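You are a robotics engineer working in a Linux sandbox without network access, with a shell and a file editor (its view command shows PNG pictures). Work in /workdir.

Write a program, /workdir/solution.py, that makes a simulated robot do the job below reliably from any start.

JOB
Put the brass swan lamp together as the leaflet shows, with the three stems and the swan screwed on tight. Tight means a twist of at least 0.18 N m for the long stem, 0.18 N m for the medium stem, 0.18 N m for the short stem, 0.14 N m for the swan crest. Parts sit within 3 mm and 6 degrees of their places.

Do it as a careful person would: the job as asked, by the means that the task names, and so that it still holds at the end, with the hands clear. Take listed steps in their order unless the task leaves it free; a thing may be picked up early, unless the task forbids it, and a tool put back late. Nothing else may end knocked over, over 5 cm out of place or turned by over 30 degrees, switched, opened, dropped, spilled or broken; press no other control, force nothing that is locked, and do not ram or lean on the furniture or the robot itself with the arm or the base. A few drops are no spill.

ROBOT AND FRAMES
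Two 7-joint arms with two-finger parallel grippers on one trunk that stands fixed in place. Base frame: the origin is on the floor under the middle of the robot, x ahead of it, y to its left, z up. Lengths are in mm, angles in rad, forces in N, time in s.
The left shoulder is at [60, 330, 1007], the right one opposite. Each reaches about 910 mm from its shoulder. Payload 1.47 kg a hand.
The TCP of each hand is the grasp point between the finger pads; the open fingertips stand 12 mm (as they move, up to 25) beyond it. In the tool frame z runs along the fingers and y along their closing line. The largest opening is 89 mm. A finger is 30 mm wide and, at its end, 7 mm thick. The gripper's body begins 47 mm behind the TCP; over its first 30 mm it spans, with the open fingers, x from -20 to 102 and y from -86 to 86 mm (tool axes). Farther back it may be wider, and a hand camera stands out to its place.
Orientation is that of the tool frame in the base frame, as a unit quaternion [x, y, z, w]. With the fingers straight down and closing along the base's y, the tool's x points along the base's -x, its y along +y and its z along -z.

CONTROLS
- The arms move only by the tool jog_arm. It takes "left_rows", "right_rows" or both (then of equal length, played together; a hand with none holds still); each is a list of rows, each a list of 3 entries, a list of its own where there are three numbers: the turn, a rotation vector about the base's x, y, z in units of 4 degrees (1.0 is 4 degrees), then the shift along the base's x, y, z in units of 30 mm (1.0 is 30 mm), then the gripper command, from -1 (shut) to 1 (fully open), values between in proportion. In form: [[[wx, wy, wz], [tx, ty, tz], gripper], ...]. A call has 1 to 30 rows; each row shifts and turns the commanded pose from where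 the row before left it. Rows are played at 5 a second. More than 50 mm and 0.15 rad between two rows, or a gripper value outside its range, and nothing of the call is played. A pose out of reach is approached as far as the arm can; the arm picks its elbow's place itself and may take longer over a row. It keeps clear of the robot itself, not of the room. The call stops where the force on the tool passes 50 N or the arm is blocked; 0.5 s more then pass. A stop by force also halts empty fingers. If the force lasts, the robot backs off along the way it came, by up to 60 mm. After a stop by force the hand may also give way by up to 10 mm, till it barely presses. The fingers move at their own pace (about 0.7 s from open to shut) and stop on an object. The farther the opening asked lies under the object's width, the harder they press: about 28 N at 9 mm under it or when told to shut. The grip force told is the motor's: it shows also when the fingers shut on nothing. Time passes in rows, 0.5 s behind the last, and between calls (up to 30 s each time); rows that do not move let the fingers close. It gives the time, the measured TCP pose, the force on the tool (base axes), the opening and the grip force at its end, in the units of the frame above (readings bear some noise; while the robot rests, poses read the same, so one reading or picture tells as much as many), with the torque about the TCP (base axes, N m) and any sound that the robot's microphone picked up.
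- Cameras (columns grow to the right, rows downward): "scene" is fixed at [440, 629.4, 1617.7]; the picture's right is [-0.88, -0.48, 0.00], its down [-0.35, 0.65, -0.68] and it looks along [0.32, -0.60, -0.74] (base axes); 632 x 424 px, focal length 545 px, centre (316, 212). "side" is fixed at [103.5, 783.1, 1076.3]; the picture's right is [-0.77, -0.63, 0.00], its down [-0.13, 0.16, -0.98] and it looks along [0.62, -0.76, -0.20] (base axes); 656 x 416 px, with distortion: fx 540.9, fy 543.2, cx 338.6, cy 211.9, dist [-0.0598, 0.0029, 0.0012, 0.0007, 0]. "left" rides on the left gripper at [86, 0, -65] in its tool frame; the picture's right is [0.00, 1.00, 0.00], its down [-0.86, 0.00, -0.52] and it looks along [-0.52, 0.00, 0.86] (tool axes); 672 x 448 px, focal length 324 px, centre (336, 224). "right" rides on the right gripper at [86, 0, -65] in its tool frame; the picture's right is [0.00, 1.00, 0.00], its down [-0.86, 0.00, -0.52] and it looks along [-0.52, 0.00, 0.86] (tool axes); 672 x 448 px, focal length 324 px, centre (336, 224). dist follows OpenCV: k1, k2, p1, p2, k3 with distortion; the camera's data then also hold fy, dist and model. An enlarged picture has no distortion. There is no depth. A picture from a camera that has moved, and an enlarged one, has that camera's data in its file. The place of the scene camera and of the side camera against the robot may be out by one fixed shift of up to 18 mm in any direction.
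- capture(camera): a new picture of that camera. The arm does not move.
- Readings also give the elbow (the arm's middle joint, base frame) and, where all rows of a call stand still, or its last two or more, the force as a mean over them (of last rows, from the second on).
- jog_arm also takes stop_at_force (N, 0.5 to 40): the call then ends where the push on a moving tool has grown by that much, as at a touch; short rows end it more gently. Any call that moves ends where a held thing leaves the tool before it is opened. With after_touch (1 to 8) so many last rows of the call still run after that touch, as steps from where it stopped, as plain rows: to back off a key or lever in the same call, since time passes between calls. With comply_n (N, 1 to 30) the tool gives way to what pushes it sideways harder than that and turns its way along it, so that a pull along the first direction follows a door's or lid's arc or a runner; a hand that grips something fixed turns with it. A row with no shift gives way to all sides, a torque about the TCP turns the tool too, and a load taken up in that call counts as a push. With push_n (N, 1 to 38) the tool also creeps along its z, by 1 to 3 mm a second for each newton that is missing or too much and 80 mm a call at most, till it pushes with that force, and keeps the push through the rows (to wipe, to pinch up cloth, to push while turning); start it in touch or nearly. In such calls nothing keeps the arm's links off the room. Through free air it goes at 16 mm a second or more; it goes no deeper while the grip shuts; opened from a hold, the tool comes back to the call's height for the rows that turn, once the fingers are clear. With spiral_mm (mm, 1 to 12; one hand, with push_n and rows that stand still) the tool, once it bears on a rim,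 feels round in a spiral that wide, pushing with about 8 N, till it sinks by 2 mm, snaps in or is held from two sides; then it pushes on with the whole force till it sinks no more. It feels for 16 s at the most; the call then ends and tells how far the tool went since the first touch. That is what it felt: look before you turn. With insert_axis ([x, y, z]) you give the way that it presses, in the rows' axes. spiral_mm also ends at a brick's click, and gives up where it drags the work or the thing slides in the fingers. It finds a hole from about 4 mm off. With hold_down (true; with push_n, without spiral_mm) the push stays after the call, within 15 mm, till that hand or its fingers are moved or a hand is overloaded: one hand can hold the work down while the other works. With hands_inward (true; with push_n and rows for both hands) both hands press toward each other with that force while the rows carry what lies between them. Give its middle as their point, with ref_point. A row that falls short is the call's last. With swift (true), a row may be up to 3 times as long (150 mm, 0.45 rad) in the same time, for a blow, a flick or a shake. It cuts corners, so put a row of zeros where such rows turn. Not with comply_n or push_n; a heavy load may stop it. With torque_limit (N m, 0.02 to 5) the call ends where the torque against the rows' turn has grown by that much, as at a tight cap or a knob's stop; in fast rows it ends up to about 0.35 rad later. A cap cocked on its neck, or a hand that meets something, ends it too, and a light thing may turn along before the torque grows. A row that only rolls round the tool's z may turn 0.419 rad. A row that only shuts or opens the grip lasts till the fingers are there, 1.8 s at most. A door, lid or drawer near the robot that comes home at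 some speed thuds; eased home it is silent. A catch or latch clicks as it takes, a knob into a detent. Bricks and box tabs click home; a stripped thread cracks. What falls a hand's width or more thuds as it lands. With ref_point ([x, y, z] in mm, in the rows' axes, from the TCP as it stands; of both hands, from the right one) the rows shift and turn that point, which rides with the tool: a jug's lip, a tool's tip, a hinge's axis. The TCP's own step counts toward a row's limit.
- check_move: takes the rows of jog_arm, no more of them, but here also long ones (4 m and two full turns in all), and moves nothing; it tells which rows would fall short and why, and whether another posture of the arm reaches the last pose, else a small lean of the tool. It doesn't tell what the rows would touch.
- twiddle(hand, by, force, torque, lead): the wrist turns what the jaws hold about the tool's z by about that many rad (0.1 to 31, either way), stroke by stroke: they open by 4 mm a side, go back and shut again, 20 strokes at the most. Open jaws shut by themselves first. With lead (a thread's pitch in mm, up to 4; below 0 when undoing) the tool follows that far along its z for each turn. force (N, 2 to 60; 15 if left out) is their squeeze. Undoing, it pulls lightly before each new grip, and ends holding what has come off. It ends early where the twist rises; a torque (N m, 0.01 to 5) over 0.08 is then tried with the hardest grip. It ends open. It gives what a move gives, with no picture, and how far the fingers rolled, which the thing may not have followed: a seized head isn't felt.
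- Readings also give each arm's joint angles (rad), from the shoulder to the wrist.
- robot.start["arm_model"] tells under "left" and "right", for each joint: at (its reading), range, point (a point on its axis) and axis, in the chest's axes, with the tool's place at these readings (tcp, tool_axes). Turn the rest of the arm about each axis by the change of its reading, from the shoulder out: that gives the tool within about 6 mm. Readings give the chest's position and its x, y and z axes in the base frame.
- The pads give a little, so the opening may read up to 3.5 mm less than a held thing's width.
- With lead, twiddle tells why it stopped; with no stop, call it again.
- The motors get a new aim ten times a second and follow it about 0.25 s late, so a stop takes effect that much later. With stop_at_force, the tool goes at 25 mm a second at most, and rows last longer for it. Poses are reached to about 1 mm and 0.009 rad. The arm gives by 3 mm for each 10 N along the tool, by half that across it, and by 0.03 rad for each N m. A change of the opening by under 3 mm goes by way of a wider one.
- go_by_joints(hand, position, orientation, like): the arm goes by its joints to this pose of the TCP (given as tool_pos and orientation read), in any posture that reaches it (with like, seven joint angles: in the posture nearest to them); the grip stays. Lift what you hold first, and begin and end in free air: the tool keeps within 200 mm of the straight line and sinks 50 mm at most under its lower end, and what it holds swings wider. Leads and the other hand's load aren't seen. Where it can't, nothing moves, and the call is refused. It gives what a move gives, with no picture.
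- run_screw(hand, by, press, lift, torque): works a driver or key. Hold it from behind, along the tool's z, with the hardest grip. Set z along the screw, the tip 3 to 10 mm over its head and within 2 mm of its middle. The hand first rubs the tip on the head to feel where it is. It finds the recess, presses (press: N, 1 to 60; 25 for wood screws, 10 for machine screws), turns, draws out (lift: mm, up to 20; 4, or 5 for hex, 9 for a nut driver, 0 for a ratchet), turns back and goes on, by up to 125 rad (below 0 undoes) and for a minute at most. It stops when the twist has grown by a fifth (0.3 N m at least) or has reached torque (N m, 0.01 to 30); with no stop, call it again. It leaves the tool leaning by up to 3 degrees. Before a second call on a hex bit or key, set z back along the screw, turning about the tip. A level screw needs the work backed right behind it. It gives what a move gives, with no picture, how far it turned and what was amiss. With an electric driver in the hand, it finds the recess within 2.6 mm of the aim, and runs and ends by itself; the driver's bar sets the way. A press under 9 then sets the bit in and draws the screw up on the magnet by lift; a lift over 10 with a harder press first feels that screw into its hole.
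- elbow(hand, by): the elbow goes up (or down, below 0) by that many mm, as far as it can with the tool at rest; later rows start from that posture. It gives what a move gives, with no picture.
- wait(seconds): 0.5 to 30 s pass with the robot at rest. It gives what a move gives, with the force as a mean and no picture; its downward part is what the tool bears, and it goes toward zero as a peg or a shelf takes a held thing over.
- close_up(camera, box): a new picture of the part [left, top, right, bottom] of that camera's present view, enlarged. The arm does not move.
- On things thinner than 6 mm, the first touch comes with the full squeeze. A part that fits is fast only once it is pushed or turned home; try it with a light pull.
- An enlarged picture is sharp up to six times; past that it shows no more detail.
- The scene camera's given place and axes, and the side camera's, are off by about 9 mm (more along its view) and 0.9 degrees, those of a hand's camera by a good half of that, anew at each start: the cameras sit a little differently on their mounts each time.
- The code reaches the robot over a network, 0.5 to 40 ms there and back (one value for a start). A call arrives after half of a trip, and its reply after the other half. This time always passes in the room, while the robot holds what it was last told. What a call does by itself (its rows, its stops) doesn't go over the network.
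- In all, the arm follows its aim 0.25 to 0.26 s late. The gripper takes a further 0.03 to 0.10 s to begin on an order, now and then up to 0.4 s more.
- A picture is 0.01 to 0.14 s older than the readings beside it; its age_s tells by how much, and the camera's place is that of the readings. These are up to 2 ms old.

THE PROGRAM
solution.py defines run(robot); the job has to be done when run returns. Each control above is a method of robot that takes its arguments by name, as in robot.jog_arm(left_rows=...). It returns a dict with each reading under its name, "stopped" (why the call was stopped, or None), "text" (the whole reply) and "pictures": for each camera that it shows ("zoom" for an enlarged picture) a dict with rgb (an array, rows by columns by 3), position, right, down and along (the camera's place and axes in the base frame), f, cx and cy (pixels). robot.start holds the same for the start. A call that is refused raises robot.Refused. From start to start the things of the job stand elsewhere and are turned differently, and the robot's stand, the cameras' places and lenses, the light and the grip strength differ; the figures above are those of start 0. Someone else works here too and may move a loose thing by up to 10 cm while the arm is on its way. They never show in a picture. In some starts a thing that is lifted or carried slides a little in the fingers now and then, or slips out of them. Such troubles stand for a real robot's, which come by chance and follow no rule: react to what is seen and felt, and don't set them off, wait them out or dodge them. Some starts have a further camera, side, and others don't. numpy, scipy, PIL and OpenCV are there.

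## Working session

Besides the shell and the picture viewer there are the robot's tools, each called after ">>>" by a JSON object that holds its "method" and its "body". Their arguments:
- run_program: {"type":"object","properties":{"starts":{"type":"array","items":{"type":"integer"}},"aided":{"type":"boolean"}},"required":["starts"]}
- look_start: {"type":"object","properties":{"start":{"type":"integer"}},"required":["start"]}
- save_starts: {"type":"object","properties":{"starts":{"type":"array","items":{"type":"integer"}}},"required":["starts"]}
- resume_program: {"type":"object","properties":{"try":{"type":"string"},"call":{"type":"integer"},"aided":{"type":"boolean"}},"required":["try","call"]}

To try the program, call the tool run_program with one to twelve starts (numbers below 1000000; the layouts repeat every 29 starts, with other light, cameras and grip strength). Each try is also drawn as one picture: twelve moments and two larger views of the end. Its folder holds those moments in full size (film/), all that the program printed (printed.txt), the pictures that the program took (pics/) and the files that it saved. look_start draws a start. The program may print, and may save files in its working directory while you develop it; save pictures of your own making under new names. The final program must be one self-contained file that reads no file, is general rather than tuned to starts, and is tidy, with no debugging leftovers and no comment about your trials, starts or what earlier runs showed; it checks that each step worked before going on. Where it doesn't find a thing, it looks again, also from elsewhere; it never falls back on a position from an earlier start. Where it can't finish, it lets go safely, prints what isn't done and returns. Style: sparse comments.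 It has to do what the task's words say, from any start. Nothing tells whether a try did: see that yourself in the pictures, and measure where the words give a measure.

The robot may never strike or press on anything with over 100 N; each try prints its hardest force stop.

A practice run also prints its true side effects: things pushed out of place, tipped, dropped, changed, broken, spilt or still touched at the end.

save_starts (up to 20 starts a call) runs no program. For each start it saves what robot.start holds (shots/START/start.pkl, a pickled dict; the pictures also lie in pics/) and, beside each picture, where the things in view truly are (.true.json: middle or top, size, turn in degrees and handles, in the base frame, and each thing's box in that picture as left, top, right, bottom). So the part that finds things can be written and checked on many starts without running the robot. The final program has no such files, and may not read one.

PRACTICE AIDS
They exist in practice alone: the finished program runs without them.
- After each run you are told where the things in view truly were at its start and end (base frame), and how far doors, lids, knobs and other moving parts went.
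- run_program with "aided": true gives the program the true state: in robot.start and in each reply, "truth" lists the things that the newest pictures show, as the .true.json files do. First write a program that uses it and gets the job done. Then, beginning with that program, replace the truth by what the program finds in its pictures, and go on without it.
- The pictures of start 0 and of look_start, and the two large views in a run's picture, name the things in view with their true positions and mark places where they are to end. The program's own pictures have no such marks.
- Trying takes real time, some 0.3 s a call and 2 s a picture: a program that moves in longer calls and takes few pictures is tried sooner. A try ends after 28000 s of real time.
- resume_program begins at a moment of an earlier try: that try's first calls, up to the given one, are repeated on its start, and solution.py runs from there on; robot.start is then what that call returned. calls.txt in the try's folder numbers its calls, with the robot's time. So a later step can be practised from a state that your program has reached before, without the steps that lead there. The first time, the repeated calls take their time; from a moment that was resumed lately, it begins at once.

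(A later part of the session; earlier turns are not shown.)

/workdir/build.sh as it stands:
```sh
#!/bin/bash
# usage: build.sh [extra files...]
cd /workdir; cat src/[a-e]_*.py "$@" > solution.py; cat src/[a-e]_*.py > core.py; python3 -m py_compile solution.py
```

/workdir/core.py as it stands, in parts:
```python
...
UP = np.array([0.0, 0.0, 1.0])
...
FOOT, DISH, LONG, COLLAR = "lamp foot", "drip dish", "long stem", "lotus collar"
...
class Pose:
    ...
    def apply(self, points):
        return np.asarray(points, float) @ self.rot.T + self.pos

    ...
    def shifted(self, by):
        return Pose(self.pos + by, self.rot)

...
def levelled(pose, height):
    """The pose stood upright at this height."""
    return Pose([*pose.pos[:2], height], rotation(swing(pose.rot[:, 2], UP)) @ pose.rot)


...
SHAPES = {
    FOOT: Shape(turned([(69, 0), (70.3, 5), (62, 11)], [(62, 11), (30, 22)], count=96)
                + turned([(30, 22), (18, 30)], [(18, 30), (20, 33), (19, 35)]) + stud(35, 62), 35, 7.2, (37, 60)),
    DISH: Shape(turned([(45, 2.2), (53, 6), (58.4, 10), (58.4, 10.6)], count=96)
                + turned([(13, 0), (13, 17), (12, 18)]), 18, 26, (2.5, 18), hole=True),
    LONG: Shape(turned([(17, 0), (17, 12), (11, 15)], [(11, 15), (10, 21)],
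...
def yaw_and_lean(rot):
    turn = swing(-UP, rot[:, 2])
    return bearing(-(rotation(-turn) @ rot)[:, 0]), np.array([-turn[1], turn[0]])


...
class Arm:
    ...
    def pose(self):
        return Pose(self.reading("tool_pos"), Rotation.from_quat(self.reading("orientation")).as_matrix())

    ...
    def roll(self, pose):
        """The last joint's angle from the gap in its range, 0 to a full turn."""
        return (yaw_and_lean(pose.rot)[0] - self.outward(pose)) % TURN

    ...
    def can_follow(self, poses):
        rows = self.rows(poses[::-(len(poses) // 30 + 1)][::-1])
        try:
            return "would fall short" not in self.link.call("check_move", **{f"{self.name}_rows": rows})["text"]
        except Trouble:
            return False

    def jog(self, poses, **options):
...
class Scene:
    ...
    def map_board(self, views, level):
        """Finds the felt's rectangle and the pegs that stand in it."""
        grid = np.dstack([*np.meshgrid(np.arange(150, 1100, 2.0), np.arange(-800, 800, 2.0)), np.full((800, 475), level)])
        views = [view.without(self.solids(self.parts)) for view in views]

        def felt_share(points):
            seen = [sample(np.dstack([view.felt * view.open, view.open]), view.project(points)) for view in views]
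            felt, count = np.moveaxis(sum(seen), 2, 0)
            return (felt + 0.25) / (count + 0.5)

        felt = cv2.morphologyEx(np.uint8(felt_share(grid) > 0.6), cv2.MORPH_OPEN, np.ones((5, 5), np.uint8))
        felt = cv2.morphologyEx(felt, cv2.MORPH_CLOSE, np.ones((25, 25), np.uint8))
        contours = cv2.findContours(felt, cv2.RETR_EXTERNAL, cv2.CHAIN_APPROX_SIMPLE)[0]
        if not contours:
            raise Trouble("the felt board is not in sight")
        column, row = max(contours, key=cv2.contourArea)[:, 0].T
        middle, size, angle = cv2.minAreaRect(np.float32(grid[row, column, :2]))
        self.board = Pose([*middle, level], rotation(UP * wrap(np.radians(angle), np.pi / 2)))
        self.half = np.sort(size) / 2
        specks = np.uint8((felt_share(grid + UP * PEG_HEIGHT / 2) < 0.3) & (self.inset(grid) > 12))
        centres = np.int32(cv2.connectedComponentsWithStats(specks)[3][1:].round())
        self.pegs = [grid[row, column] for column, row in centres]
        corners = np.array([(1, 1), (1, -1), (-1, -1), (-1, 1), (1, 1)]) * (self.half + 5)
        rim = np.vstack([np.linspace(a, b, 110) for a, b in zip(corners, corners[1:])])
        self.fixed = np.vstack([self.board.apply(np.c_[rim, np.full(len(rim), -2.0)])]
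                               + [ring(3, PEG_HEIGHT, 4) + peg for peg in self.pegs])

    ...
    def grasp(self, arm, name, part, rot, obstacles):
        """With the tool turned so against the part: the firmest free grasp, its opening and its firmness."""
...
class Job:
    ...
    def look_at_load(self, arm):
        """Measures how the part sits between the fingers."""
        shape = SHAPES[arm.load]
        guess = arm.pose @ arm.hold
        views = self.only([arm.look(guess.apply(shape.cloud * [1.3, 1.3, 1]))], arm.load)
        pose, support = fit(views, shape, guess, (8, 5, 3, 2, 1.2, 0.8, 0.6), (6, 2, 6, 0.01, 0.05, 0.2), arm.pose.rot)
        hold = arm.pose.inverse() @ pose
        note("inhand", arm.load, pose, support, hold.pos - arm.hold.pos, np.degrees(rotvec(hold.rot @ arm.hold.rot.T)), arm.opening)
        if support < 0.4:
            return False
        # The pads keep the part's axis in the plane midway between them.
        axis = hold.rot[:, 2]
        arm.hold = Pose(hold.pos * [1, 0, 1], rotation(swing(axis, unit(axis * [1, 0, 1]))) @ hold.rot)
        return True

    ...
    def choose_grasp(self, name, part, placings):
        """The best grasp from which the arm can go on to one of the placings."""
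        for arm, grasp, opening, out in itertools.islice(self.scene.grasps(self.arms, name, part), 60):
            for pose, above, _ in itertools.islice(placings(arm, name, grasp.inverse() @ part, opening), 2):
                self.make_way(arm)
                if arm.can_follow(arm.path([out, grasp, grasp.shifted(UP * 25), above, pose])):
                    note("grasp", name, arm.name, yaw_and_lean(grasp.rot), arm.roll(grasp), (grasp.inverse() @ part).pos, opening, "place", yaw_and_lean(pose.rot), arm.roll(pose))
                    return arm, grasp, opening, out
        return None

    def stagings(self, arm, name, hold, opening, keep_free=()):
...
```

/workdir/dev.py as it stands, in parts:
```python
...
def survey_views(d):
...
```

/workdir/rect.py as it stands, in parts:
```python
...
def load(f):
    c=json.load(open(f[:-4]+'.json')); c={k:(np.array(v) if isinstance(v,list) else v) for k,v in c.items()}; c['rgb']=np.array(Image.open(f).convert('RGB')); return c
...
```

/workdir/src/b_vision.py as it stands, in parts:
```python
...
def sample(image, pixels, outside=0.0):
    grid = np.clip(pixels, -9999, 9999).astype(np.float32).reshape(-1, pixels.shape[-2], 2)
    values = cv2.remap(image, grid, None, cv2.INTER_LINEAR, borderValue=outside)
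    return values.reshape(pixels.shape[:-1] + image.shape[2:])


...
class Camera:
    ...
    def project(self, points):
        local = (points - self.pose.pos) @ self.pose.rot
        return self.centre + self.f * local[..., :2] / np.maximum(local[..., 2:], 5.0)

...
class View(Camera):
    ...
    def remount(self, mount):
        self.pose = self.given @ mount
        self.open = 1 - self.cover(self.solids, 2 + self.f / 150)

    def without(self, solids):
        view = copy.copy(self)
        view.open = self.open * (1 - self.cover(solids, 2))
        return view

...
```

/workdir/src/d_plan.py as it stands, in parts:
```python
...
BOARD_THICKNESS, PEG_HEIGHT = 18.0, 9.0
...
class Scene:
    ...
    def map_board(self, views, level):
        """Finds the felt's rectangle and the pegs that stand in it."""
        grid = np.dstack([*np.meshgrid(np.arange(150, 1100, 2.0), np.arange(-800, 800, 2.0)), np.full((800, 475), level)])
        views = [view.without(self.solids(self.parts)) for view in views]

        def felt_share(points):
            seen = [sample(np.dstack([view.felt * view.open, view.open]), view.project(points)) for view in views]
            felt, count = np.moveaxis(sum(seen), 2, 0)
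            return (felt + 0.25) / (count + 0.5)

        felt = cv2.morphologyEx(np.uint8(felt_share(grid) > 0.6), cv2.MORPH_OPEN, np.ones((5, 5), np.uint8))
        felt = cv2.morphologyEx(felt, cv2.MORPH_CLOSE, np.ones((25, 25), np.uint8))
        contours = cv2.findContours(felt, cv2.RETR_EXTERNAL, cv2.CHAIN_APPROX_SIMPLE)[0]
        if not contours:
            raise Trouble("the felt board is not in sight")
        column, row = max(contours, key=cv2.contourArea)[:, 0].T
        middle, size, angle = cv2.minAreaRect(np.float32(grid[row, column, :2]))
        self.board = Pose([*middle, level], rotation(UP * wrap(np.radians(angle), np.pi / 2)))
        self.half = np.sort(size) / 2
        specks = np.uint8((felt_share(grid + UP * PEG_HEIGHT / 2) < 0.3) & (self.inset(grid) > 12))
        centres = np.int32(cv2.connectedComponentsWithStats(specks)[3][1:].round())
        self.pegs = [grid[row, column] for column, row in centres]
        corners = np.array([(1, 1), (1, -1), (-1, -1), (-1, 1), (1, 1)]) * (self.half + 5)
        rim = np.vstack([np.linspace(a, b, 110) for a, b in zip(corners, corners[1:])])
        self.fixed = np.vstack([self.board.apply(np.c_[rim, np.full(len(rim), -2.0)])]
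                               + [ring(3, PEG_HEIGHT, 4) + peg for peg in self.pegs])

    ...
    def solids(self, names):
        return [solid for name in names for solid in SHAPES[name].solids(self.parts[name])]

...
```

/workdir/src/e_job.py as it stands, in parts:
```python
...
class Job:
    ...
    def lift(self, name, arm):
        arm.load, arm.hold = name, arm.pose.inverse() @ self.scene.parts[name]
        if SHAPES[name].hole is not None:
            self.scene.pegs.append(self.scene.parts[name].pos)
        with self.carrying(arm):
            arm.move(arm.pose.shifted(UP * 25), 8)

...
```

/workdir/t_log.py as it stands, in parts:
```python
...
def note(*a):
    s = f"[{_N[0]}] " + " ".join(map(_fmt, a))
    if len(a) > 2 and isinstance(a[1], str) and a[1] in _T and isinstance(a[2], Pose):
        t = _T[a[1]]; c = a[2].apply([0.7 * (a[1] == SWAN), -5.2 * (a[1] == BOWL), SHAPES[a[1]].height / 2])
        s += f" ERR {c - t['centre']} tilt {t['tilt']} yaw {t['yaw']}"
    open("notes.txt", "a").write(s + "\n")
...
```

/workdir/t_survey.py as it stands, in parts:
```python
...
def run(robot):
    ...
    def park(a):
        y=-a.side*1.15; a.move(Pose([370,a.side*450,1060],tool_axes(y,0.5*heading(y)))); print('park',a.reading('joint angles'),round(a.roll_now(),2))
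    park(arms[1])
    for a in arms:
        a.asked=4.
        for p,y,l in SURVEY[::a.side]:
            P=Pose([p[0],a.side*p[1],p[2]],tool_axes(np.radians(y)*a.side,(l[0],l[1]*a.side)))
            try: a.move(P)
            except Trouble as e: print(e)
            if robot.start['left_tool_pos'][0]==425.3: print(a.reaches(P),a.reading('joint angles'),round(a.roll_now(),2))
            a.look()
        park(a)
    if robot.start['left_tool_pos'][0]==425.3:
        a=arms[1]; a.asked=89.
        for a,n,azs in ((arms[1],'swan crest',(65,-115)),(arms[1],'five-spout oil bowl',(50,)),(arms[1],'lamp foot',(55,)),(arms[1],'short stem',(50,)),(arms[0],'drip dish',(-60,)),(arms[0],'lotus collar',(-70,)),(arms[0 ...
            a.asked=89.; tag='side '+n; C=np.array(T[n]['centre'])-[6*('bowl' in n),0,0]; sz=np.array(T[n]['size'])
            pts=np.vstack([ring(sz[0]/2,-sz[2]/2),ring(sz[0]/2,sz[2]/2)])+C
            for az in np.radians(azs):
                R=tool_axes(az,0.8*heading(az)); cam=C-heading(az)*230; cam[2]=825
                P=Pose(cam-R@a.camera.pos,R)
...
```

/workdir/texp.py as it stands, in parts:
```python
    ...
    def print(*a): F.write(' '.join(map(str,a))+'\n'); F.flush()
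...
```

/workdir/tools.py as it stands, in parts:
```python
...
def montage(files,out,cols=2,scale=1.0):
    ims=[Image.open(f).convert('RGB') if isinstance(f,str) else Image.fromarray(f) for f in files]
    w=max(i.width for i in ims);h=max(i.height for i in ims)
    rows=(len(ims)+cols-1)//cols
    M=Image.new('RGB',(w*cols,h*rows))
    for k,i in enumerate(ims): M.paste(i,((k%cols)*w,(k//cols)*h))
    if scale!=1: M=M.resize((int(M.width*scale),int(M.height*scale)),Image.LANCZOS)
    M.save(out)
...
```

```bash
cd /workdir && python3 - <<'E'
def sub(f,a,b,n=1):
    s=open(f).read(); assert s.count(a)>=1,(f,a); open(f,'w').write(s.replace(a,b) if n==0 else s.replace(a,b,n))
f='src/d_plan.py'
sub(f,"""        def felt_share(points):
            seen = [sample(np.dstack([view.felt * view.open, view.open]), view.project(points)) for view in views]
            felt, count = np.moveaxis(sum(seen), 2, 0)
            return (felt + 0.25) / (count + 0.5)

        felt = cv2.morphologyEx(np.uint8(felt_share(grid) > 0.6),""","""        def share(colour, points):
            seen = [sample(np.dstack([getattr(view, colour) * view.open, view.open]), view.project(points)) for view in views]
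            hits, count = np.moveaxis(sum(seen), 2, 0)
            return hits / (count + 0.5)

        felt = cv2.morphologyEx(np.uint8(share("felt", grid) > 0.55),""")
sub(f,"""np.uint8((felt_share(grid + UP * PEG_HEIGHT / 2) < 0.3) &""","""np.uint8((share("wood", grid + UP * PEG_HEIGHT / 2) > 0.6) &""")
f='src/e_job.py'
sub(f,"""        if SHAPES[name].hole is not None:
            self.scene.pegs.append(self.scene.parts[name].pos)
""","")
E
./build.sh t_log.py; cat > tmp/pegs2.py <<'E'
from dev import *
ims=[]
for d in ('010_start0','010_start13'):
    V=survey_views(d); mounts,standing=pickle.load(open(f'tmp/cal_{d}.pkl','rb'))
    for v in V: v.remount(mounts[v.hand])
    s=Scene(); s.parts=standing; level=standing[FOOT].pos[2]; s.map_board(V,level); print(s.board.pos,s.half,s.pegs); print({n:p.pos[:2] for n,p in standing.items()})
    grid = np.dstack([*np.meshgrid(np.arange(300, 900, 1.0), np.arange(-500, 550, 1.0)), np.full((1050, 600), level+4.5)])
    views = [view.without(s.solids(s.parts)) for view in V]
    seen = [sample(np.dstack([view.wood * view.open,view.felt*view.open, view.open]), view.project(grid)) for view in views]
    w,f,c=np.moveaxis(sum(seen),2,0)
    im=np.uint8(np.dstack([w/(c+.5),f/(c+.5)*0.4,c/20])*255)
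    for p in s.pegs: cv2.circle(im,(int(p[0]-300),int(p[1]+500)),12,(255,255,255))
    ims.append(np.ascontiguousarray(im.transpose(1,0,2)[::-1,::-1]))
montage(ims,'tmp/o.png',1,0.8)
E
./py tmp/pegs2.py
```

```text
[683.   -29.   759.06] [151. 421.] [array([ 614.  , -290.  ,  759.06]), array([ 614.  , -200.  ,  759.06]), array([614.  , 140.  , 759.06])]
{'short stem': array([ 782.85, -303.26]), 'medium stem': array([706.06,  43.88]), 'lamp foot': array([557.97, -68.  ]), 'long stem': array([627.19, 103.93]), 'oil bowl': array([ 748.64, -219.02]), 'swan crest': array([ 547.74, -293.3 ]), 'drip dish': array([748.63, 150.6 ]), 'lotus collar': array([614.27, 240.76])}
[522.   79.  758.2] [152. 421.] [array([ 450. , -182. ,  758.2]), array([450. , -92. , 758.2]), array([450. , 248. , 758.2])]
{'short stem': array([ 496.52, -270.29]), 'lotus collar': array([451.27, 349.2 ]), 'medium stem': array([370.91, -24.93]), 'drip dish': array([586.13, 259.02]), 'lamp foot': array([570.96,  78.89]), 'long stem': array([534.87, -25.18]), 'swan crest': array([ 362.68, -207.94]), 'oil bowl': array([ 585.57, -111.18])}
```

View /workdir/tmp/o.png

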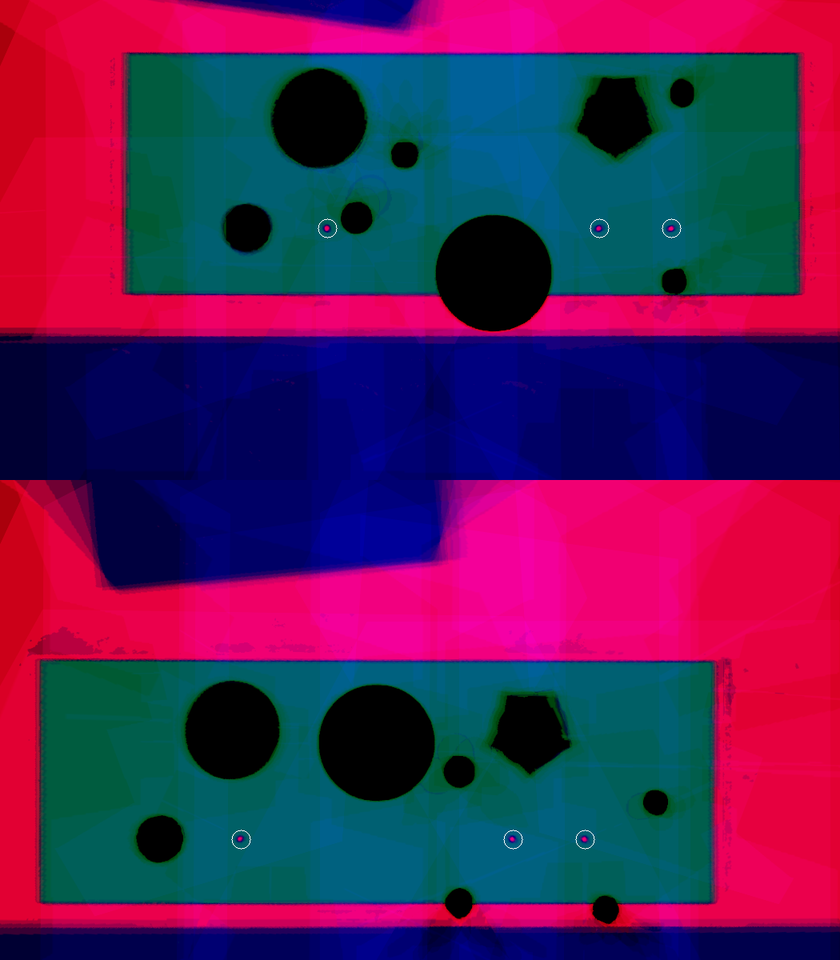

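```bash
cd /workdir && cat > ed.py <<'E'
def sub(f,a,b,n=1):
    f='/workdir/src/'+{'a':'a_models','b':'b_vision','c':'c_arm','d':'d_plan','e':'e_job'}[f]+'.py'
    s=open(f).read(); assert s.count(a)>=1,(f,a)
    assert n==0 or s.count(a)==1,('many',a)
    open(f,'w').write(s.replace(a,b))
def between(f,a,b,new):
    f='/workdir/src/'+{'a':'a_models','b':'b_vision','c':'c_arm','d':'d_plan','e':'e_job'}[f]+'.py'
    s=open(f).read(); i=s.index(a); j=s.index(b,i); open(f,'w').write(s[:i]+new+s[j:])
E
python3 - <<'E'
from ed import *
sub('d',"""        self.pegs = [grid[row, column] for column, row in centres]
""","""        self.pegs = [grid[row, column] for column, row in centres]
        self.pegs += [pose.pos for name, pose in self.parts.items() if SHAPES[name].hole is not None]
""")
sub('e',"(6, 2, 6, 0.01, 0.05, 0.2)","(6, 2, 6, 0.03, 0.05, 0.2)")
between('e',"        # The pads keep the part's axis","        return True","""        arm.hold = hold.shifted([0, -hold.apply(UP * np.mean(shape.band))[1], 0])
""")
sub('e',"""        except Trouble:
            self.scene.parts[name] = levelled(""","""        except Trouble:
            if not arm.load and arm.asked == 0:
                self.scene.parts[name] = levelled(""")
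sub('e',"""                    return arm, grasp, opening, out
""","""                    return arm, grasp, opening, out
                note("cannot follow", name, arm.name, yaw_and_lean(grasp.rot), arm.roll(grasp), arm.roll(pose))
""")
sub('c',"""        except Trouble:
            return False
""","""        except Trouble as e:
            note("check refused", str(e))
            return False
""")
E
./build.sh t_log.py
```

```text
(no output)
```

>>> {"method": "run_program", "body": {"starts": [0,13], "aided": true}}

```text
start 0: the program ran to its end; ended at 646 s after 445 calls; force stops 0; side effects: none; picture: runs/015_start0/film.png
truly, at the start (base frame, mm): lamp foot middle [559.0, -68.0, 789.0], turned 38.0 degrees; drip dish middle [750.0, 151.0, 767.0], turned -90.0 degrees; lotus collar middle [615.0, 241.0, 764.0], turned -90.0 degrees; five-spout oil bowl middle [744.0, -219.0, 769.0], turned -90.0 degrees; long stem middle [628.0, 104.0, 806.0], turned 76.0 degrees; medium stem middle [707.0, 44.0, 801.0], turned 103.0 degrees; short stem middle [783.0, -303.0, 779.0], turned -90.0 degrees; swan crest middle [550.0, -293.0, 785.0], turned 155.0 degrees; green felt board middle [685.0, -29.0, 753.0], turned -90.0 degrees
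truly, at the end (base frame, mm): lamp foot middle [554.0, -68.0, 789.0], turned 36.0 degrees; drip dish middle [553.0, -67.0, 802.0], turned -106.0 degrees; lotus collar middle [554.0, -68.0, 892.0], turned -122.0 degrees; five-spout oil bowl middle [549.0, -69.0, 964.0], turned -69.0 degrees; long stem middle [554.0, -68.0, 859.0], turned 38.0 degrees; medium stem middle [554.0, -68.0, 941.0], turned 60.0 degrees; short stem middle [554.0, -68.0, 1001.0], turned -54.0 degrees; swan crest middle [550.0, -293.0, 785.0], turned 155.0 degrees
Trying again: jog_arm was refused: row 1 steps farther than a row can; nothing moved.
Trying again: the right arm fell short.
Trying again: the short stem is no longer where it was.
Trying again: the short stem is no longer where it was.
Trying again: the short stem is no longer where it was.
Trying again: the short stem is no longer where it was.
Trying again: the short stem is no longer where it was.
Trying again: the short stem is no longer where it was.
Stopped: the short stem is no longer where it was. Not done: short stem, swan crest.

start 13: the program ran to its end; ended at 1096 s after 750 calls; force stops 0; side effects: none; picture: runs/015_start13/film.png
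truly, at the start (base frame, mm): lamp foot middle [571.0, 79.0, 789.0], turned -90.0 degrees; drip dish middle [586.0, 259.0, 767.0], turned -90.0 degrees; lotus collar middle [452.0, 349.0, 764.0], turned -90.0 degrees; five-spout oil bowl middle [581.0, -111.0, 769.0], turned -90.0 degrees; long stem middle [535.0, -25.0, 806.0], turned 2.0 degrees; medium stem middle [371.0, -25.0, 801.0], turned 162.0 degrees; short stem middle [497.0, -270.0, 779.0], turned -169.0 degrees; swan crest middle [363.0, -207.0, 785.0], turned -105.0 degrees; green felt board middle [521.0, 79.0, 753.0], turned -90.0 degrees
truly, at the end (base frame, mm): lamp foot middle [571.0, 79.0, 789.0], turned -92.0 degrees; drip dish middle [571.0, 80.0, 802.0], turned -76.0 degrees; lotus collar middle [571.0, 79.0, 892.0], turned -137.0 degrees; five-spout oil bowl middle [566.0, 80.0, 964.0], turned -103.0 degrees; long stem middle [571.0, 79.0, 859.0], turned -11.0 degrees; medium stem middle [571.0, 79.0, 941.0], turned 134.0 degrees; short stem middle [571.0, 79.0, 996.0], turned -175.0 degrees; swan crest middle [569.0, 79.0, 1036.0], turned -17.0 degrees
Trying again: jog_arm was refused: row 1 steps farther than a row can; nothing moved.
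Trying again: jog_arm was refused: row 1 steps farther than a row can; nothing moved.
The lamp is assembled and tight.
```

```bash
cd /workdir; grep -E "stroke|tightened|TROUBLE|cannot|refused|grasp|SOUND|spiral|slid|site" runs/015_start13/notes.txt | cut -c1-170; echo; grep -v -E "twist|stroke" runs/015_start0/notes.txt | tail -42 | cut -c1-200
```

```text
[51] site [570.91  78.89 758.93] [570.91  78.89 758.93] 18.59 (569.42, 654.40)
[58] grasp drip dish left (2.73, [0. 0.]) 2.87 [-0.    0.   29.11] 50 place (2.75, [ 0. -0.]) 3.21
[98] grasp long stem right (-2.35, [-0. -0.]) 3.36 [ 0.  -0.  79.2] 54 place (-2.36, [ 0. -0.]) 3.25
[145] stroke 5.59 1.40 4.17 [-0.05  0.24  4.17] (-0.90, 1.60, 4.30) (0.02, 0.06, -0.01) 29.60 None
[149] stroke 5.61 1.39 3.33 [ 0.05 -0.06  2.67] (-0.80, 0.30, 1.90) (-0.01, -0.01, 0.00) 29.40 None
[153] stroke 5.61 1.40 2.49 [0.15 0.34 3.87] (-3.30, 4.10, 3.10) (0.04, 0.02, -0.02) 29.40 None
[157] stroke 5.60 1.39 1.65 [ 0.05  0.34 -0.03] (4.50, 1.10, 0.10) (-0.01, -0.02, 0.00) 29.10 None
[161] stroke 5.61 1.40 0.81 [-0.65 -0.56  0.67] (0.10, 0.70, 0.30) (0.01, 0.02, -0.03) 29.60 None
[165] stroke 5.60 1.44 0 [0.45 0.74 0.67] (0.10, -0.70, 1.20) (-0.03, -0.01, -0.18) 29.60 e commanded pose is now the measured one
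[175] tightened long stem (0.38)
[191] grasp lotus collar left (3.14, [-0. -0.]) 3.09 [ 0.    0.   25.11] 72 place (2.62, [-0. -0.]) 3.07
[226] grasp medium stem right (-2.36, [0. 0.]) 3.15 [-0.    0.   60.28] 52 place (-2.36, [-0. -0.]) 3.25
[269] stroke 5.60 1.40 4.17 [0.22 0.21 4.39] (0.70, 0.40, 3.00) (0.04, 0.05, -0.03) 27.10 None
[273] stroke 5.61 1.39 3.33 [0.02 0.21 3.89] (-2.50, 1.70, 3.10) (-0.01, -0.02, 0.03) 27.80 None
[277] stroke 5.61 1.40 2.49 [-0.28 -0.29  0.89] (-0.20, -0.50, -4.50) (-0.04, -0.07, 0.00) 27.30 None
[280] TROUBLE jog_arm was refused: row 1 steps farther than a row can; nothing moved
[297] stroke 5.61 1.40 1.65 [0.22 0.11 1.39] (-1.30, -0.70, -0.20) (-0.03, 0.00, -0.06) 27.80 None
[301] stroke 5.60 1.39 0.82 [-0.28 -0.09  0.49] (-3.60, -1.10, 1.20) (0.02, -0.04, 0.04) 27.70 None
[305] stroke 5.60 1.40 0 [-0.38 -0.69 -0.61] (-1.60, -0.40, 0.50) (-0.05, -0.05, 0.00) 27.10 None
[309] stroke 5.60 5.38 0 [-0.08  0.21 -0.61] (-0.10, 0.40, -0.10) (0.00, -0.01, -0.06) 27.60 e commanded pose is now the measured one
[392] tightened medium stem (0.33)
[412] grasp oil bowl left (2.91, [0. 0.]) 3.60 [-0.    0.   32.61] 39 place (2.75, [0. 0.]) 3.21
[435] spiral stopped in row 3 (left hand): it sank and bears again, or is held from two sides; the commanded pose is now the measured one [-1.4   0.21  0.36] (0.50, -0.50
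[453] grasp short stem right (-3.12, [0.13 0.  ]) 3.02 [-3.89  0.   39.77] 46 place (-2.36, [0.09 0.09]) 3.26
[493] stroke 5.60 1.39 4.16 [-0.43 -0.66  4.71] (0.10, -2.40, 2.00) (0.00, 0.00, -0.02) 25.30 None
[497] stroke 5.61 1.39 3.32 [ 0.07 -0.16  3.41] (4.50, -1.40, 0.40) (0.02, -0.03, 0.01) 26.10 None
[501] stroke 5.61 1.40 2.49 [-0.03 -0.46  1.21] (-0.20, -0.20, -1.40) (-0.02, -0.02, -0.03) 25.70 None
[505] stroke 5.61 1.39 1.65 [0.17 0.04 1.41] (4.00, -0.90, -0.40) (0.04, 0.01, 0.04) 25.00 None
[509] stroke 5.59 1.40 0.81 [-0.33 -0.96  0.61] (-4.20, 0.20, 0.80) (-0.01, -0.06, 0.03) 26.00 None
[513] stroke 5.60 1.41 0 [-0.03 -0.36  0.01] (1.40, -0.60, 0.10) (0.02, -0.03, 0.08) 25.60 e commanded pose is now the measured one
[530] tightened short stem (0.24)
[534] stroke 5.61 5.60 0 [ 0.17 -0.36  0.21] (-0.30, -0.80, 0.00) (0.02, 0.02, -0.14) 26.10 e commanded pose is now the measured one
[620] tightened short stem (0.24, 0.30)
[640] grasp swan crest left (1.30, [-0.  0.]) 2.36 [ 0.    0.   26.82] 51 place (2.88, [ 0. -0.]) 3.34
[683] stroke 3.34 1.39 4.61 [0.87 0.4  3.89] (3.50, 0.00, 0.10) (-0.02, 0.00, 0.01) 14.90 None
[687] stroke 4.54 1.39 3.99 [ 0.27 -0.6   4.09] (1.80, -4.00, 2.30) (-0.15, -0.01, 0.05) 14.60 None
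[691] stroke 4.54 1.40 3.36 [-0.53 -1.3   3.19] (2.30, -3.40, 0.50) (-0.12, -0.09, 0.06) 14.90 None
[694] TROUBLE jog_arm was refused: row 1 steps farther than a row can; nothing moved
[708] stroke 4.52 1.40 2.74 [ 0.37 -0.1   3.39] (3.10, -2.30, 1.40) (-0.08, -0.16, -0.01) 14.80 None
[712] stroke 4.54 1.39 2.12 [0.57 0.8  1.49] (3.30, -3.20, 0.80) (-0.06, -0.01, 0.01) 15.00 None
[716] stroke 4.54 1.40 1.49 [0.57 0.2  1.59] (1.90, -2.70, -0.40) (-0.12, -0.16, 0.00) 14.80 None
[720] stroke 4.54 1.39 0.86 [0.47 0.2  1.59] (2.10, -0.50, 3.30) (-0.05, -0.13, 0.01) 14.90 None
[724] stroke 4.54 1.40 0.24 [ 0.47 -0.4   0.39] (-0.20, -0.10, -0.20) (-0.03, -0.03, -0.01) 14.70 None
[728] stroke 4.55 3.64 0.06 [-0.43 -0.4  -0.41] (-1.00, -1.50, 0.20) (-0.01, -0.02, -0.10) 14.60 e commanded pose is now the measured one
[736] tightened swan crest (0.41)

[257] seated medium stem <[553.88 -67.66 902.91] tilt 0.2 yaw -19> 0.89 [ 0.45  0.1  -0.49] ERR [-0.18  0.46 -0.1 ] tilt 0 yaw 84.0
[263] confirm medium stem <[553.95 -67.58 903.51] tilt 0.2 yaw -19> 0.91 [0.52 0.18 0.12] ERR [-0.13  0.49  0.51] tilt 0 yaw 84.0
[308] tightened medium stem (0.35)
[317] lamp lamp foot <[553.71 -67.98 758.39] tilt 0.0 yaw 0> 0.86 right 2 [ 0.27 -0.22 -0.  ] ERR [-0.29  0.02  0.39] tilt 0 yaw 36.0
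[317] seated medium stem <[554.1  -68.19 898.01] tilt 0.1 yaw -77> 0.96 [ 0.4  -0.21 -0.39] ERR [ 0.01 -0.15  0.01] tilt 0 yaw 60.0
[324] locate oil bowl <[ 748.86 -219.01  759.18] tilt 0.8 yaw 54> 0.77 2 ERR [ 9.12 -2.95  1.19] tilt 0 yaw -90.0
[324] located oil bowl <[ 749.26 -219.    758.39] tilt 0.0 yaw 54> ERR [ 9.46 -3.05  0.39] tilt 0 yaw -90.0
[325] grasp oil bowl right (-2.98, [ 0. -0.]) 3.14 [-0.   -0.   32.61] 39 place (-2.62, [0. 0.]) 3.18
[329] confirm oil bowl <[ 748.43 -219.47  758.5 ] tilt 0.0 yaw 54> 0.98 [-0.83 -0.47  0.11] ERR [ 8.63 -3.52  0.5 ] tilt 0 yaw -90.0
[331] confirm oil bowl <[ 748.64 -219.14  758.31] tilt 0.3 yaw 54> 0.95 [-0.61 -0.14 -0.08] ERR [ 8.9  -3.15  0.3 ] tilt 0 yaw -90.0
[332] gripped 25.50 (0.20, 0.40, -0.10) [ 0.74 -0.5   0.3 ]
[334] inhand oil bowl <[ 747.67 -220.39  783.08] tilt 0.4 yaw 54> 0.94 [-1.13  0.79  0.31] [-0.07 -0.25  0.17] 25.50 ERR [ 8.91 -3.39  0.08] tilt 0 yaw -90.0
[338] inhand oil bowl <[553.02 -68.16 998.08] tilt 0.2 yaw 75> 0.98 [ 0.15 -0.11  0.2 ] [-0.07  0.18 -0.05] 25.50 ERR [ 9.07 -0.54  0.06] tilt 0 yaw -69.0
[339] lampcheck [0.01 0.35 0.  ] 0.95
[347] touch oil bowl <[553.2  -67.57 953.17] tilt 0.3 yaw 75> True [-0.52  0.22 -0.22] (0.30, -0.10, -1.80) ERR [9.22 0.04 0.17] tilt 0 yaw -69.0
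[360] TROUBLE the right arm fell short
[368] locate short stem <[ 782.84 -303.33  758.28] tilt 0.2 yaw -5> 0.97 2 ERR [-0.12 -0.4   0.78] tilt 0 yaw -90.0
[368] located short stem <[ 782.85 -303.37  758.35] tilt 0.0 yaw -4> ERR [-0.15 -0.37  0.85] tilt 0 yaw -90.0
[369] grasp short stem right (3.07, [ 0.13 -0.01]) 3.03 [-3.89  0.   39.77] 46 place (-2.62, [0.11 0.06]) 3.18
[374] confirm short stem <[ 783.13 -303.21  758.17] tilt 0.1 yaw -4> 0.99 [ 0.28  0.16 -0.17] ERR [ 0.16 -0.2   0.67] tilt 0 yaw -90.0
[376] confirm short stem <[ 782.94 -303.22  758.  ] tilt 0.2 yaw -3> 0.99 [ 0.09  0.14 -0.35] ERR [-0.14 -0.2   0.5 ] tilt 0 yaw -90.0
[377] gripped 21.60 (-1.10, 0.60, 0.70) [-1.16  0.68 -0.98]
[379] inhand short stem <[ 782.68 -301.88  783.02] tilt 0.8 yaw -3> 1.00 [-0.35 -0.26  0.6 ] [-0.11  0.61 -1.34] 21.60 ERR [-0.59 -0.76 -0.48] tilt 0 yaw -90.0
[383] inhand short stem <[554.73 -69.37 998.23] tilt 0.7 yaw 30> 1.00 [ 0.13 -0.09 -0.12] [ 0.01  0.64 -0.12] 21.60 ERR [-0.5  -0.45 -0.27] tilt 1 yaw -57.0
[384] lampcheck [-0.21  0.75  0.  ] 0.93
[387] touch short stem <[553.18 -67.98 981.1 ] tilt 0.3 yaw 30> True [-0.35  0.07  0.72] (-0.10, -1.20, -1.10) ERR [-0.72 -0.95 -0.4 ] tilt 0 yaw -57.0
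[406] lamp lamp foot <[553.44 -67.94 758.39] tilt 0.0 yaw 0> 0.76 right 2 [-0.27  0.04 -0.  ] ERR [-0.56  0.06  0.39] tilt 0 yaw 36.0
[406] seated short stem <[554.16 -68.27 979.91] tilt 0.1 yaw 29> 0.99 [ 0.72 -0.33 -0.48] ERR [ 0.2  -0.3   0.41] tilt 0 yaw -54.0
[413] confirm short stem <[553.44 -67.94 980.39] tilt 0.0 yaw 29> 0.00 [0. 0. 0.] ERR [-0.56  0.06  0.89] tilt 0 yaw -54.0
[413] TROUBLE the short stem is no longer where it was
[418] confirm short stem <[553.44 -67.94 980.39] tilt 0.0 yaw 29> 0.00 [0. 0. 0.] ERR [-0.56  0.06  0.89] tilt 0 yaw -54.0
[418] TROUBLE the short stem is no longer where it was
[422] confirm short stem <[553.44 -67.94 980.39] tilt 0.0 yaw 29> 0.00 [0. 0. 0.] ERR [-0.56  0.06  0.89] tilt 0 yaw -54.0
[422] TROUBLE the short stem is no longer where it was
[427] confirm short stem <[553.44 -67.94 980.39] tilt 0.0 yaw 29> 0.00 [0. 0. 0.] ERR [-0.56  0.06  0.89] tilt 0 yaw -54.0
[427] TROUBLE the short stem is no longer where it was
[432] confirm short stem <[553.44 -67.94 980.39] tilt 0.0 yaw 29> 0.00 [0. 0. 0.] ERR [-0.56  0.06  0.89] tilt 0 yaw -54.0
[432] TROUBLE the short stem is no longer where it was
[436] confirm short stem <[553.44 -67.94 980.39] tilt 0.0 yaw 29> 0.00 [0. 0. 0.] ERR [-0.56  0.06  0.89] tilt 0 yaw -54.0
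[436] TROUBLE the short stem is no longer where it was
[441] confirm short stem <[553.44 -67.94 980.39] tilt 0.0 yaw 29> 0.00 [0. 0. 0.] ERR [-0.56  0.06  0.89] tilt 0 yaw -54.0
[444] end 645.60 cpu 18.29
```

View /workdir/runs/015_start13/film.png

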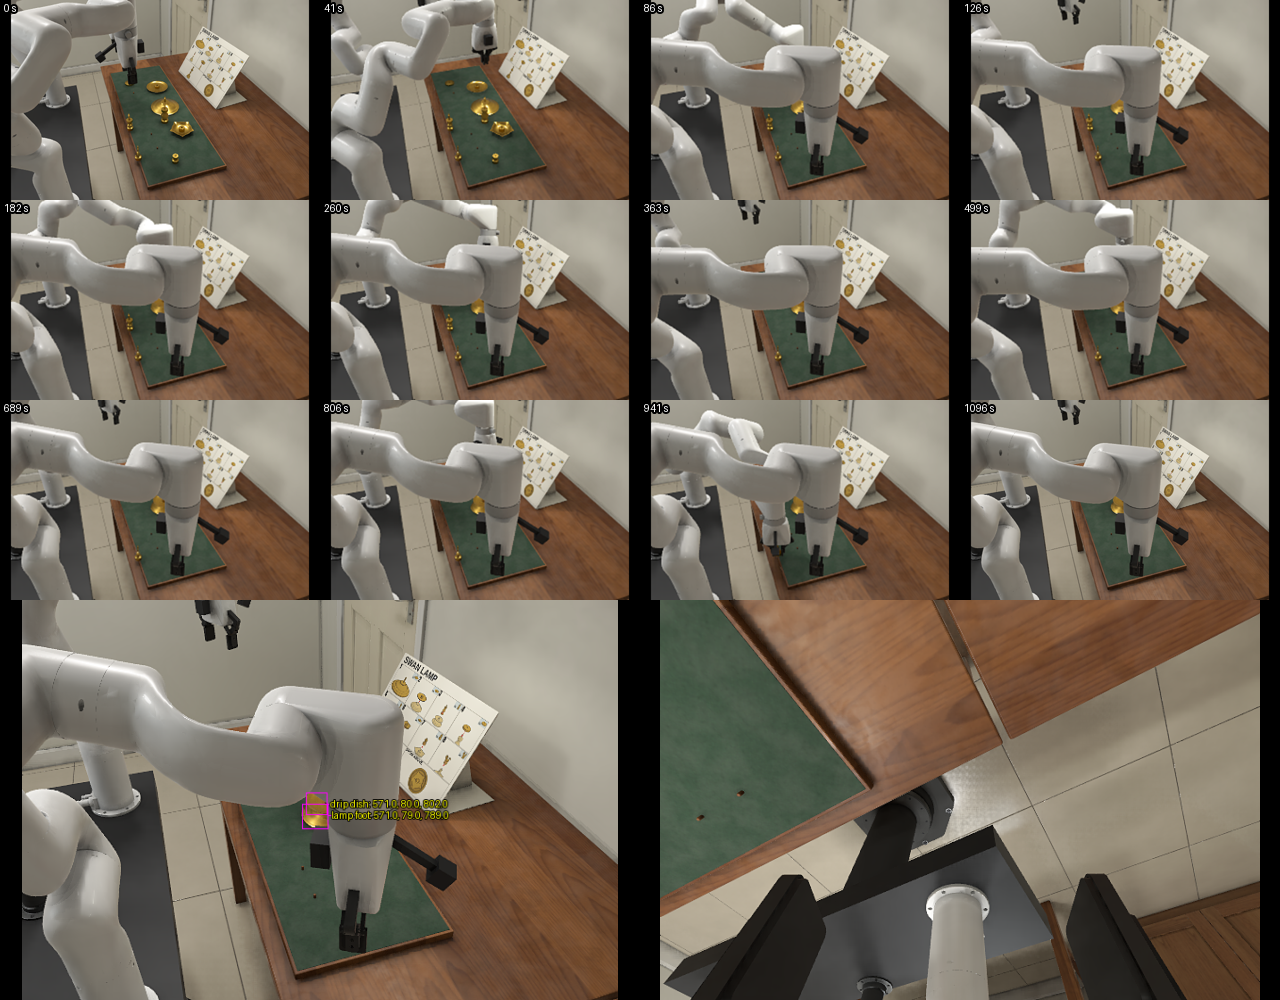

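```bash
cd /workdir && cat > lg.py <<'E'
import sys,pickle,numpy as np
from scipy.spatial.transform import Rotation as R
from core import yaw_and_lean
np.set_printoptions(precision=2,suppress=True,linewidth=220)
st,L=pickle.load(open(f'runs/{sys.argv[1]}/log.pkl','rb'))
for i in range(int(sys.argv[2])-1,min(len(L),int(sys.argv[3]))):
    c,k,r=L[i]; h='left' if 'left_rows' in k or k.get('hand')=='left' or k.get('camera')=='left' else 'right'
    rows=k.get(h+'_rows'); s=f"{i+1} {c} {h[0]}"
    if rows: s+=f" n={len(rows)} d={np.sum([x[1] for x in rows],0)*30} w={np.radians(np.sum([x[0] for x in rows],0)*4)} g={rows[-1][2]:.2f} "+str({a:b for a,b in k.items() if 'rows' not in a})
    if c=='check_move': s+=' '+r['text'][:200].replace('\n',' ') if 'short' in r['text'] else ''
    elif c=='jog_arm':
        y,l=yaw_and_lean(R.from_quat(r[h+'_orientation']).as_matrix())
        s+=f" -> {r[h+'_tool_pos']} yaw {y:.2f} {l} F{r[h+'_wrist_force']} o{r[h+'_opening']} {(r['stopped'] or '')[:150]}"
        if len(sys.argv)>4: s+=f" J{r[h+'_joint angles']} E{r[h+'_elbow']} | "+r['text'].split('\n')[0][:300]
    print(s)
E
./py lg.py 015_start0 348 362 j; grep -E "twist" runs/015_start13/notes.txt | awk '{printf "%s ", $3}' | fold -w 200
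```

```text
348 jog_arm r n=1 d=[0. 0. 0.] w=[0. 0. 0.] g=-0.12 {} -> [554.7, -67.0, 986.7] yaw -2.62 [-0.    0.01] F[0.7, -0.2, -0.3] o39.2  J[2.634, -0.93, -1.571, 1.548, -0.927, 1.578, 0.518] E[291.4, -397.4, 1181.7] | time: 553.4
349 jog_arm r n=5 d=[-0.13 -0.13 40.  ] w=[ 0.  0. -0.] g=-0.12 {} -> [554.1, -67.8, 1025.8] yaw -2.62 [0.   0.01] F[-0.4, -0.5, 0.1] o39.2  J[2.66, -0.885, -1.55, 1.457, -0.885, 1.651, 0.489] E[283.7, -386.5, 1193.9] | time: 554.9
350 check_move r n=14 d=[-32.32  60.53  63.63] w=[-0.44  0.07  1.5 ] g=-0.12 {} right hand would fall short: row 13, 14 (row 13: joint 1 at its end (1 is at the shoulder); short by 8.0 mm and 0.122 rad; another posture of the arm reaches the last pose)
351 check_move r n=15 d=[-32.32  60.53  63.63] w=[-0.44  0.07  1.5 ] g=-0.12 {} right hand would fall short: row 13, 14 (row 13: joint 1 at its end (1 is at the shoulder); short by 8.0 mm and 0.122 rad; another posture of the arm reaches the last pose)
352 check_move r n=17 d=[-32.32  60.53  63.63] w=[-0.44  0.07  1.5 ] g=-0.12 {} right hand would fall short: row 14, 15, 16 (row 14: joint 1 at its end (1 is at the shoulder); short by 4.0 mm and 0.052 rad; another posture of the arm reaches the last pose)
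353 check_move r n=18 d=[-32.32  60.53  63.63] w=[-0.44  0.07  1.5 ] g=-0.12 {} right hand would fall short: row 15, 16, 17 (row 15: joint 1 at its end (1 is at the shoulder); short by 6.0 mm and 0.105 rad; another posture of the arm reaches the last pose)
354 check_move r n=18 d=[-32.32  60.53  63.63] w=[-0.44  0.07  1.5 ] g=-0.12 {} right hand would fall short: row 14, 15, 16, 17 (row 14: joint 1 at its end (1 is at the shoulder); short by 7.0 mm and 0.122 rad; another posture of the arm reaches the last pose)
355 check_move r n=22 d=[-32.32  60.53  63.63] w=[-0.44  0.07  1.5 ] g=-0.12 {} right hand would fall short: row 9, 10, 11, 12, 13, 14, 15, 16, 17, 18, 19 (row 9: joint 1 at its end (1 is at the shoulder); short by 4.0 mm and 0.052 rad; another posture of the arm reaches the last
356 check_move r n=26 d=[-32.32  60.53  63.63] w=[-0.44  0.07  1.5 ] g=-0.12 {} right hand would fall short: row 11, 14, 15, 16, 17, 18, 19, 20, 21 (row 11: joint 1 at its end (1 is at the shoulder); short by 3.0 mm and 0.07 rad; another posture of the arm reaches the last pose)
357 check_move r n=16 d=[-32.32  60.53  63.63] w=[-0.44  0.07  1.5 ] g=-0.12 {} right hand would fall short: row 9, 10, 11, 12, 13, 14, 15, 16 (row 9: joint 1 at its end (1 is at the shoulder); short by 3.0 mm and 0.122 rad; another posture of the arm reaches the last pose)
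358 check_move r n=19 d=[-32.32  60.53  63.63] w=[-0.44  0.07  1.5 ] g=-0.12 {}
359 jog_arm r n=30 d=[-146.7   -47.15  242.81] w=[-0.44  0.07  1.5 ] g=-0.12 {} -> [407.6, -112.9, 1267.3] yaw -1.08 [ 0.16 -0.31] F[-0.2, 0.4, 0.4] o39.2  J[2.861, -0.539, -1.262, 1.044, -1.005, 2.388, -1.051] E[204.5, -319.5, 1267.3] | time: 561.6
360 jog_arm r n=8 d=[ 114.38  107.68 -179.18] w=[0. 0. 0.] g=-0.12 {} -> [496.9, -30.0, 1129.3] yaw -1.08 [ 0.16 -0.31] F[0.7, 1.2, 1.1] o39.2  J[3.065, -0.686, -1.648, 1.171, -1.011, 2.04, -0.988] E[251.0, -292.2, 1230.4] | time: 563.6
361 check_move r n=14 d=[ 256.57 -219.99 -201.55] w=[0.09 0.05 0.02] g=-0.12 {}
362 jog_arm r n=14 d=[ 256.57 -219.99 -201.55] w=[0.09 0.05 0.02] g=-0.12 {} -> [754.5, -251.5, 928.3] yaw -1.07 [ 0.12 -0.21] F[-0.8, -1.2, 0.5] o39.2  J[2.843, -1.141, -1.869, 0.909, -1.299, 1.625, -1.531] E[336.8, -362.9, 1113.9] | time: 567.0
0.29 0.28 0.36 0.31 0.24 0.17 0.14 0.32 0.38 0.41 0.08 0.13 0.17 0.19 0.29 0.28 0.33 0.42 0.26 0.20 0.21 0.15 0.07 0.15 0.31 0.35 0.26 0.17 0.21 0.20 0.09 0.18 0.32 0.38 0.26 0.26 0.23 0.14 0.08 0.18 
0.33 0.40 0.30 0.21 0.14 0.18 0.07 0.13 0.25 0.34 0.28 0.25 0.19 0.17 0.02 0.19 0.31 0.41 0.29 0.21 0.21 0.18 0.09 0.24 0.32 0.35 0.28 0.26 0.14 0.17 0.08 0.22 0.37 0.28 0.23 0.24 0.20 0.16 0.17 0.24 
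0.35 0.33 0.31 0.22 0.19 0.11 0.16 0.24 0.37 0.31 0.28 0.21 0.21 0.14 0.19 0.24 0.25 0.21 0.18 0.23 0.19 0.15 0.13 0.09 0.05 0.04 0.02 0.04 0.18 0.13 0.25 0.14 0.13 0.04 0.07 0.09 0.15 0.23 0.19 0.20 
0.22 0.19 0.23 0.18 0.18 0.15 0.09 0.09 0.05 0.02 0.03 0.31 0.26 0.24 0.16 0.22 0.21 0.16 0.20 0.14 0.06 0.06 0.05 0.05 0.11 0.17 0.28 0.30 0.33 0.26 0.19 0.16 0.14 0.07 0.04 0.16 0.11 0.18 0.20 0.16 
0.22 0.25 0.18 0.26 0.19 0.17 0.11 0.04 0.08 0.07 0.06 0.18 0.26 0.16 0.25 0.26 0.22 0.21 0.26 0.13 0.14 0.11 0.01 0.05 0.03 0.14 0.30 0.27 0.33 0.23 0.26 0.21 0.17 0.17 0.12 0.11 0.10 0.15 0.17 0.22 
0.25 0.21 0.41 0.43 
```

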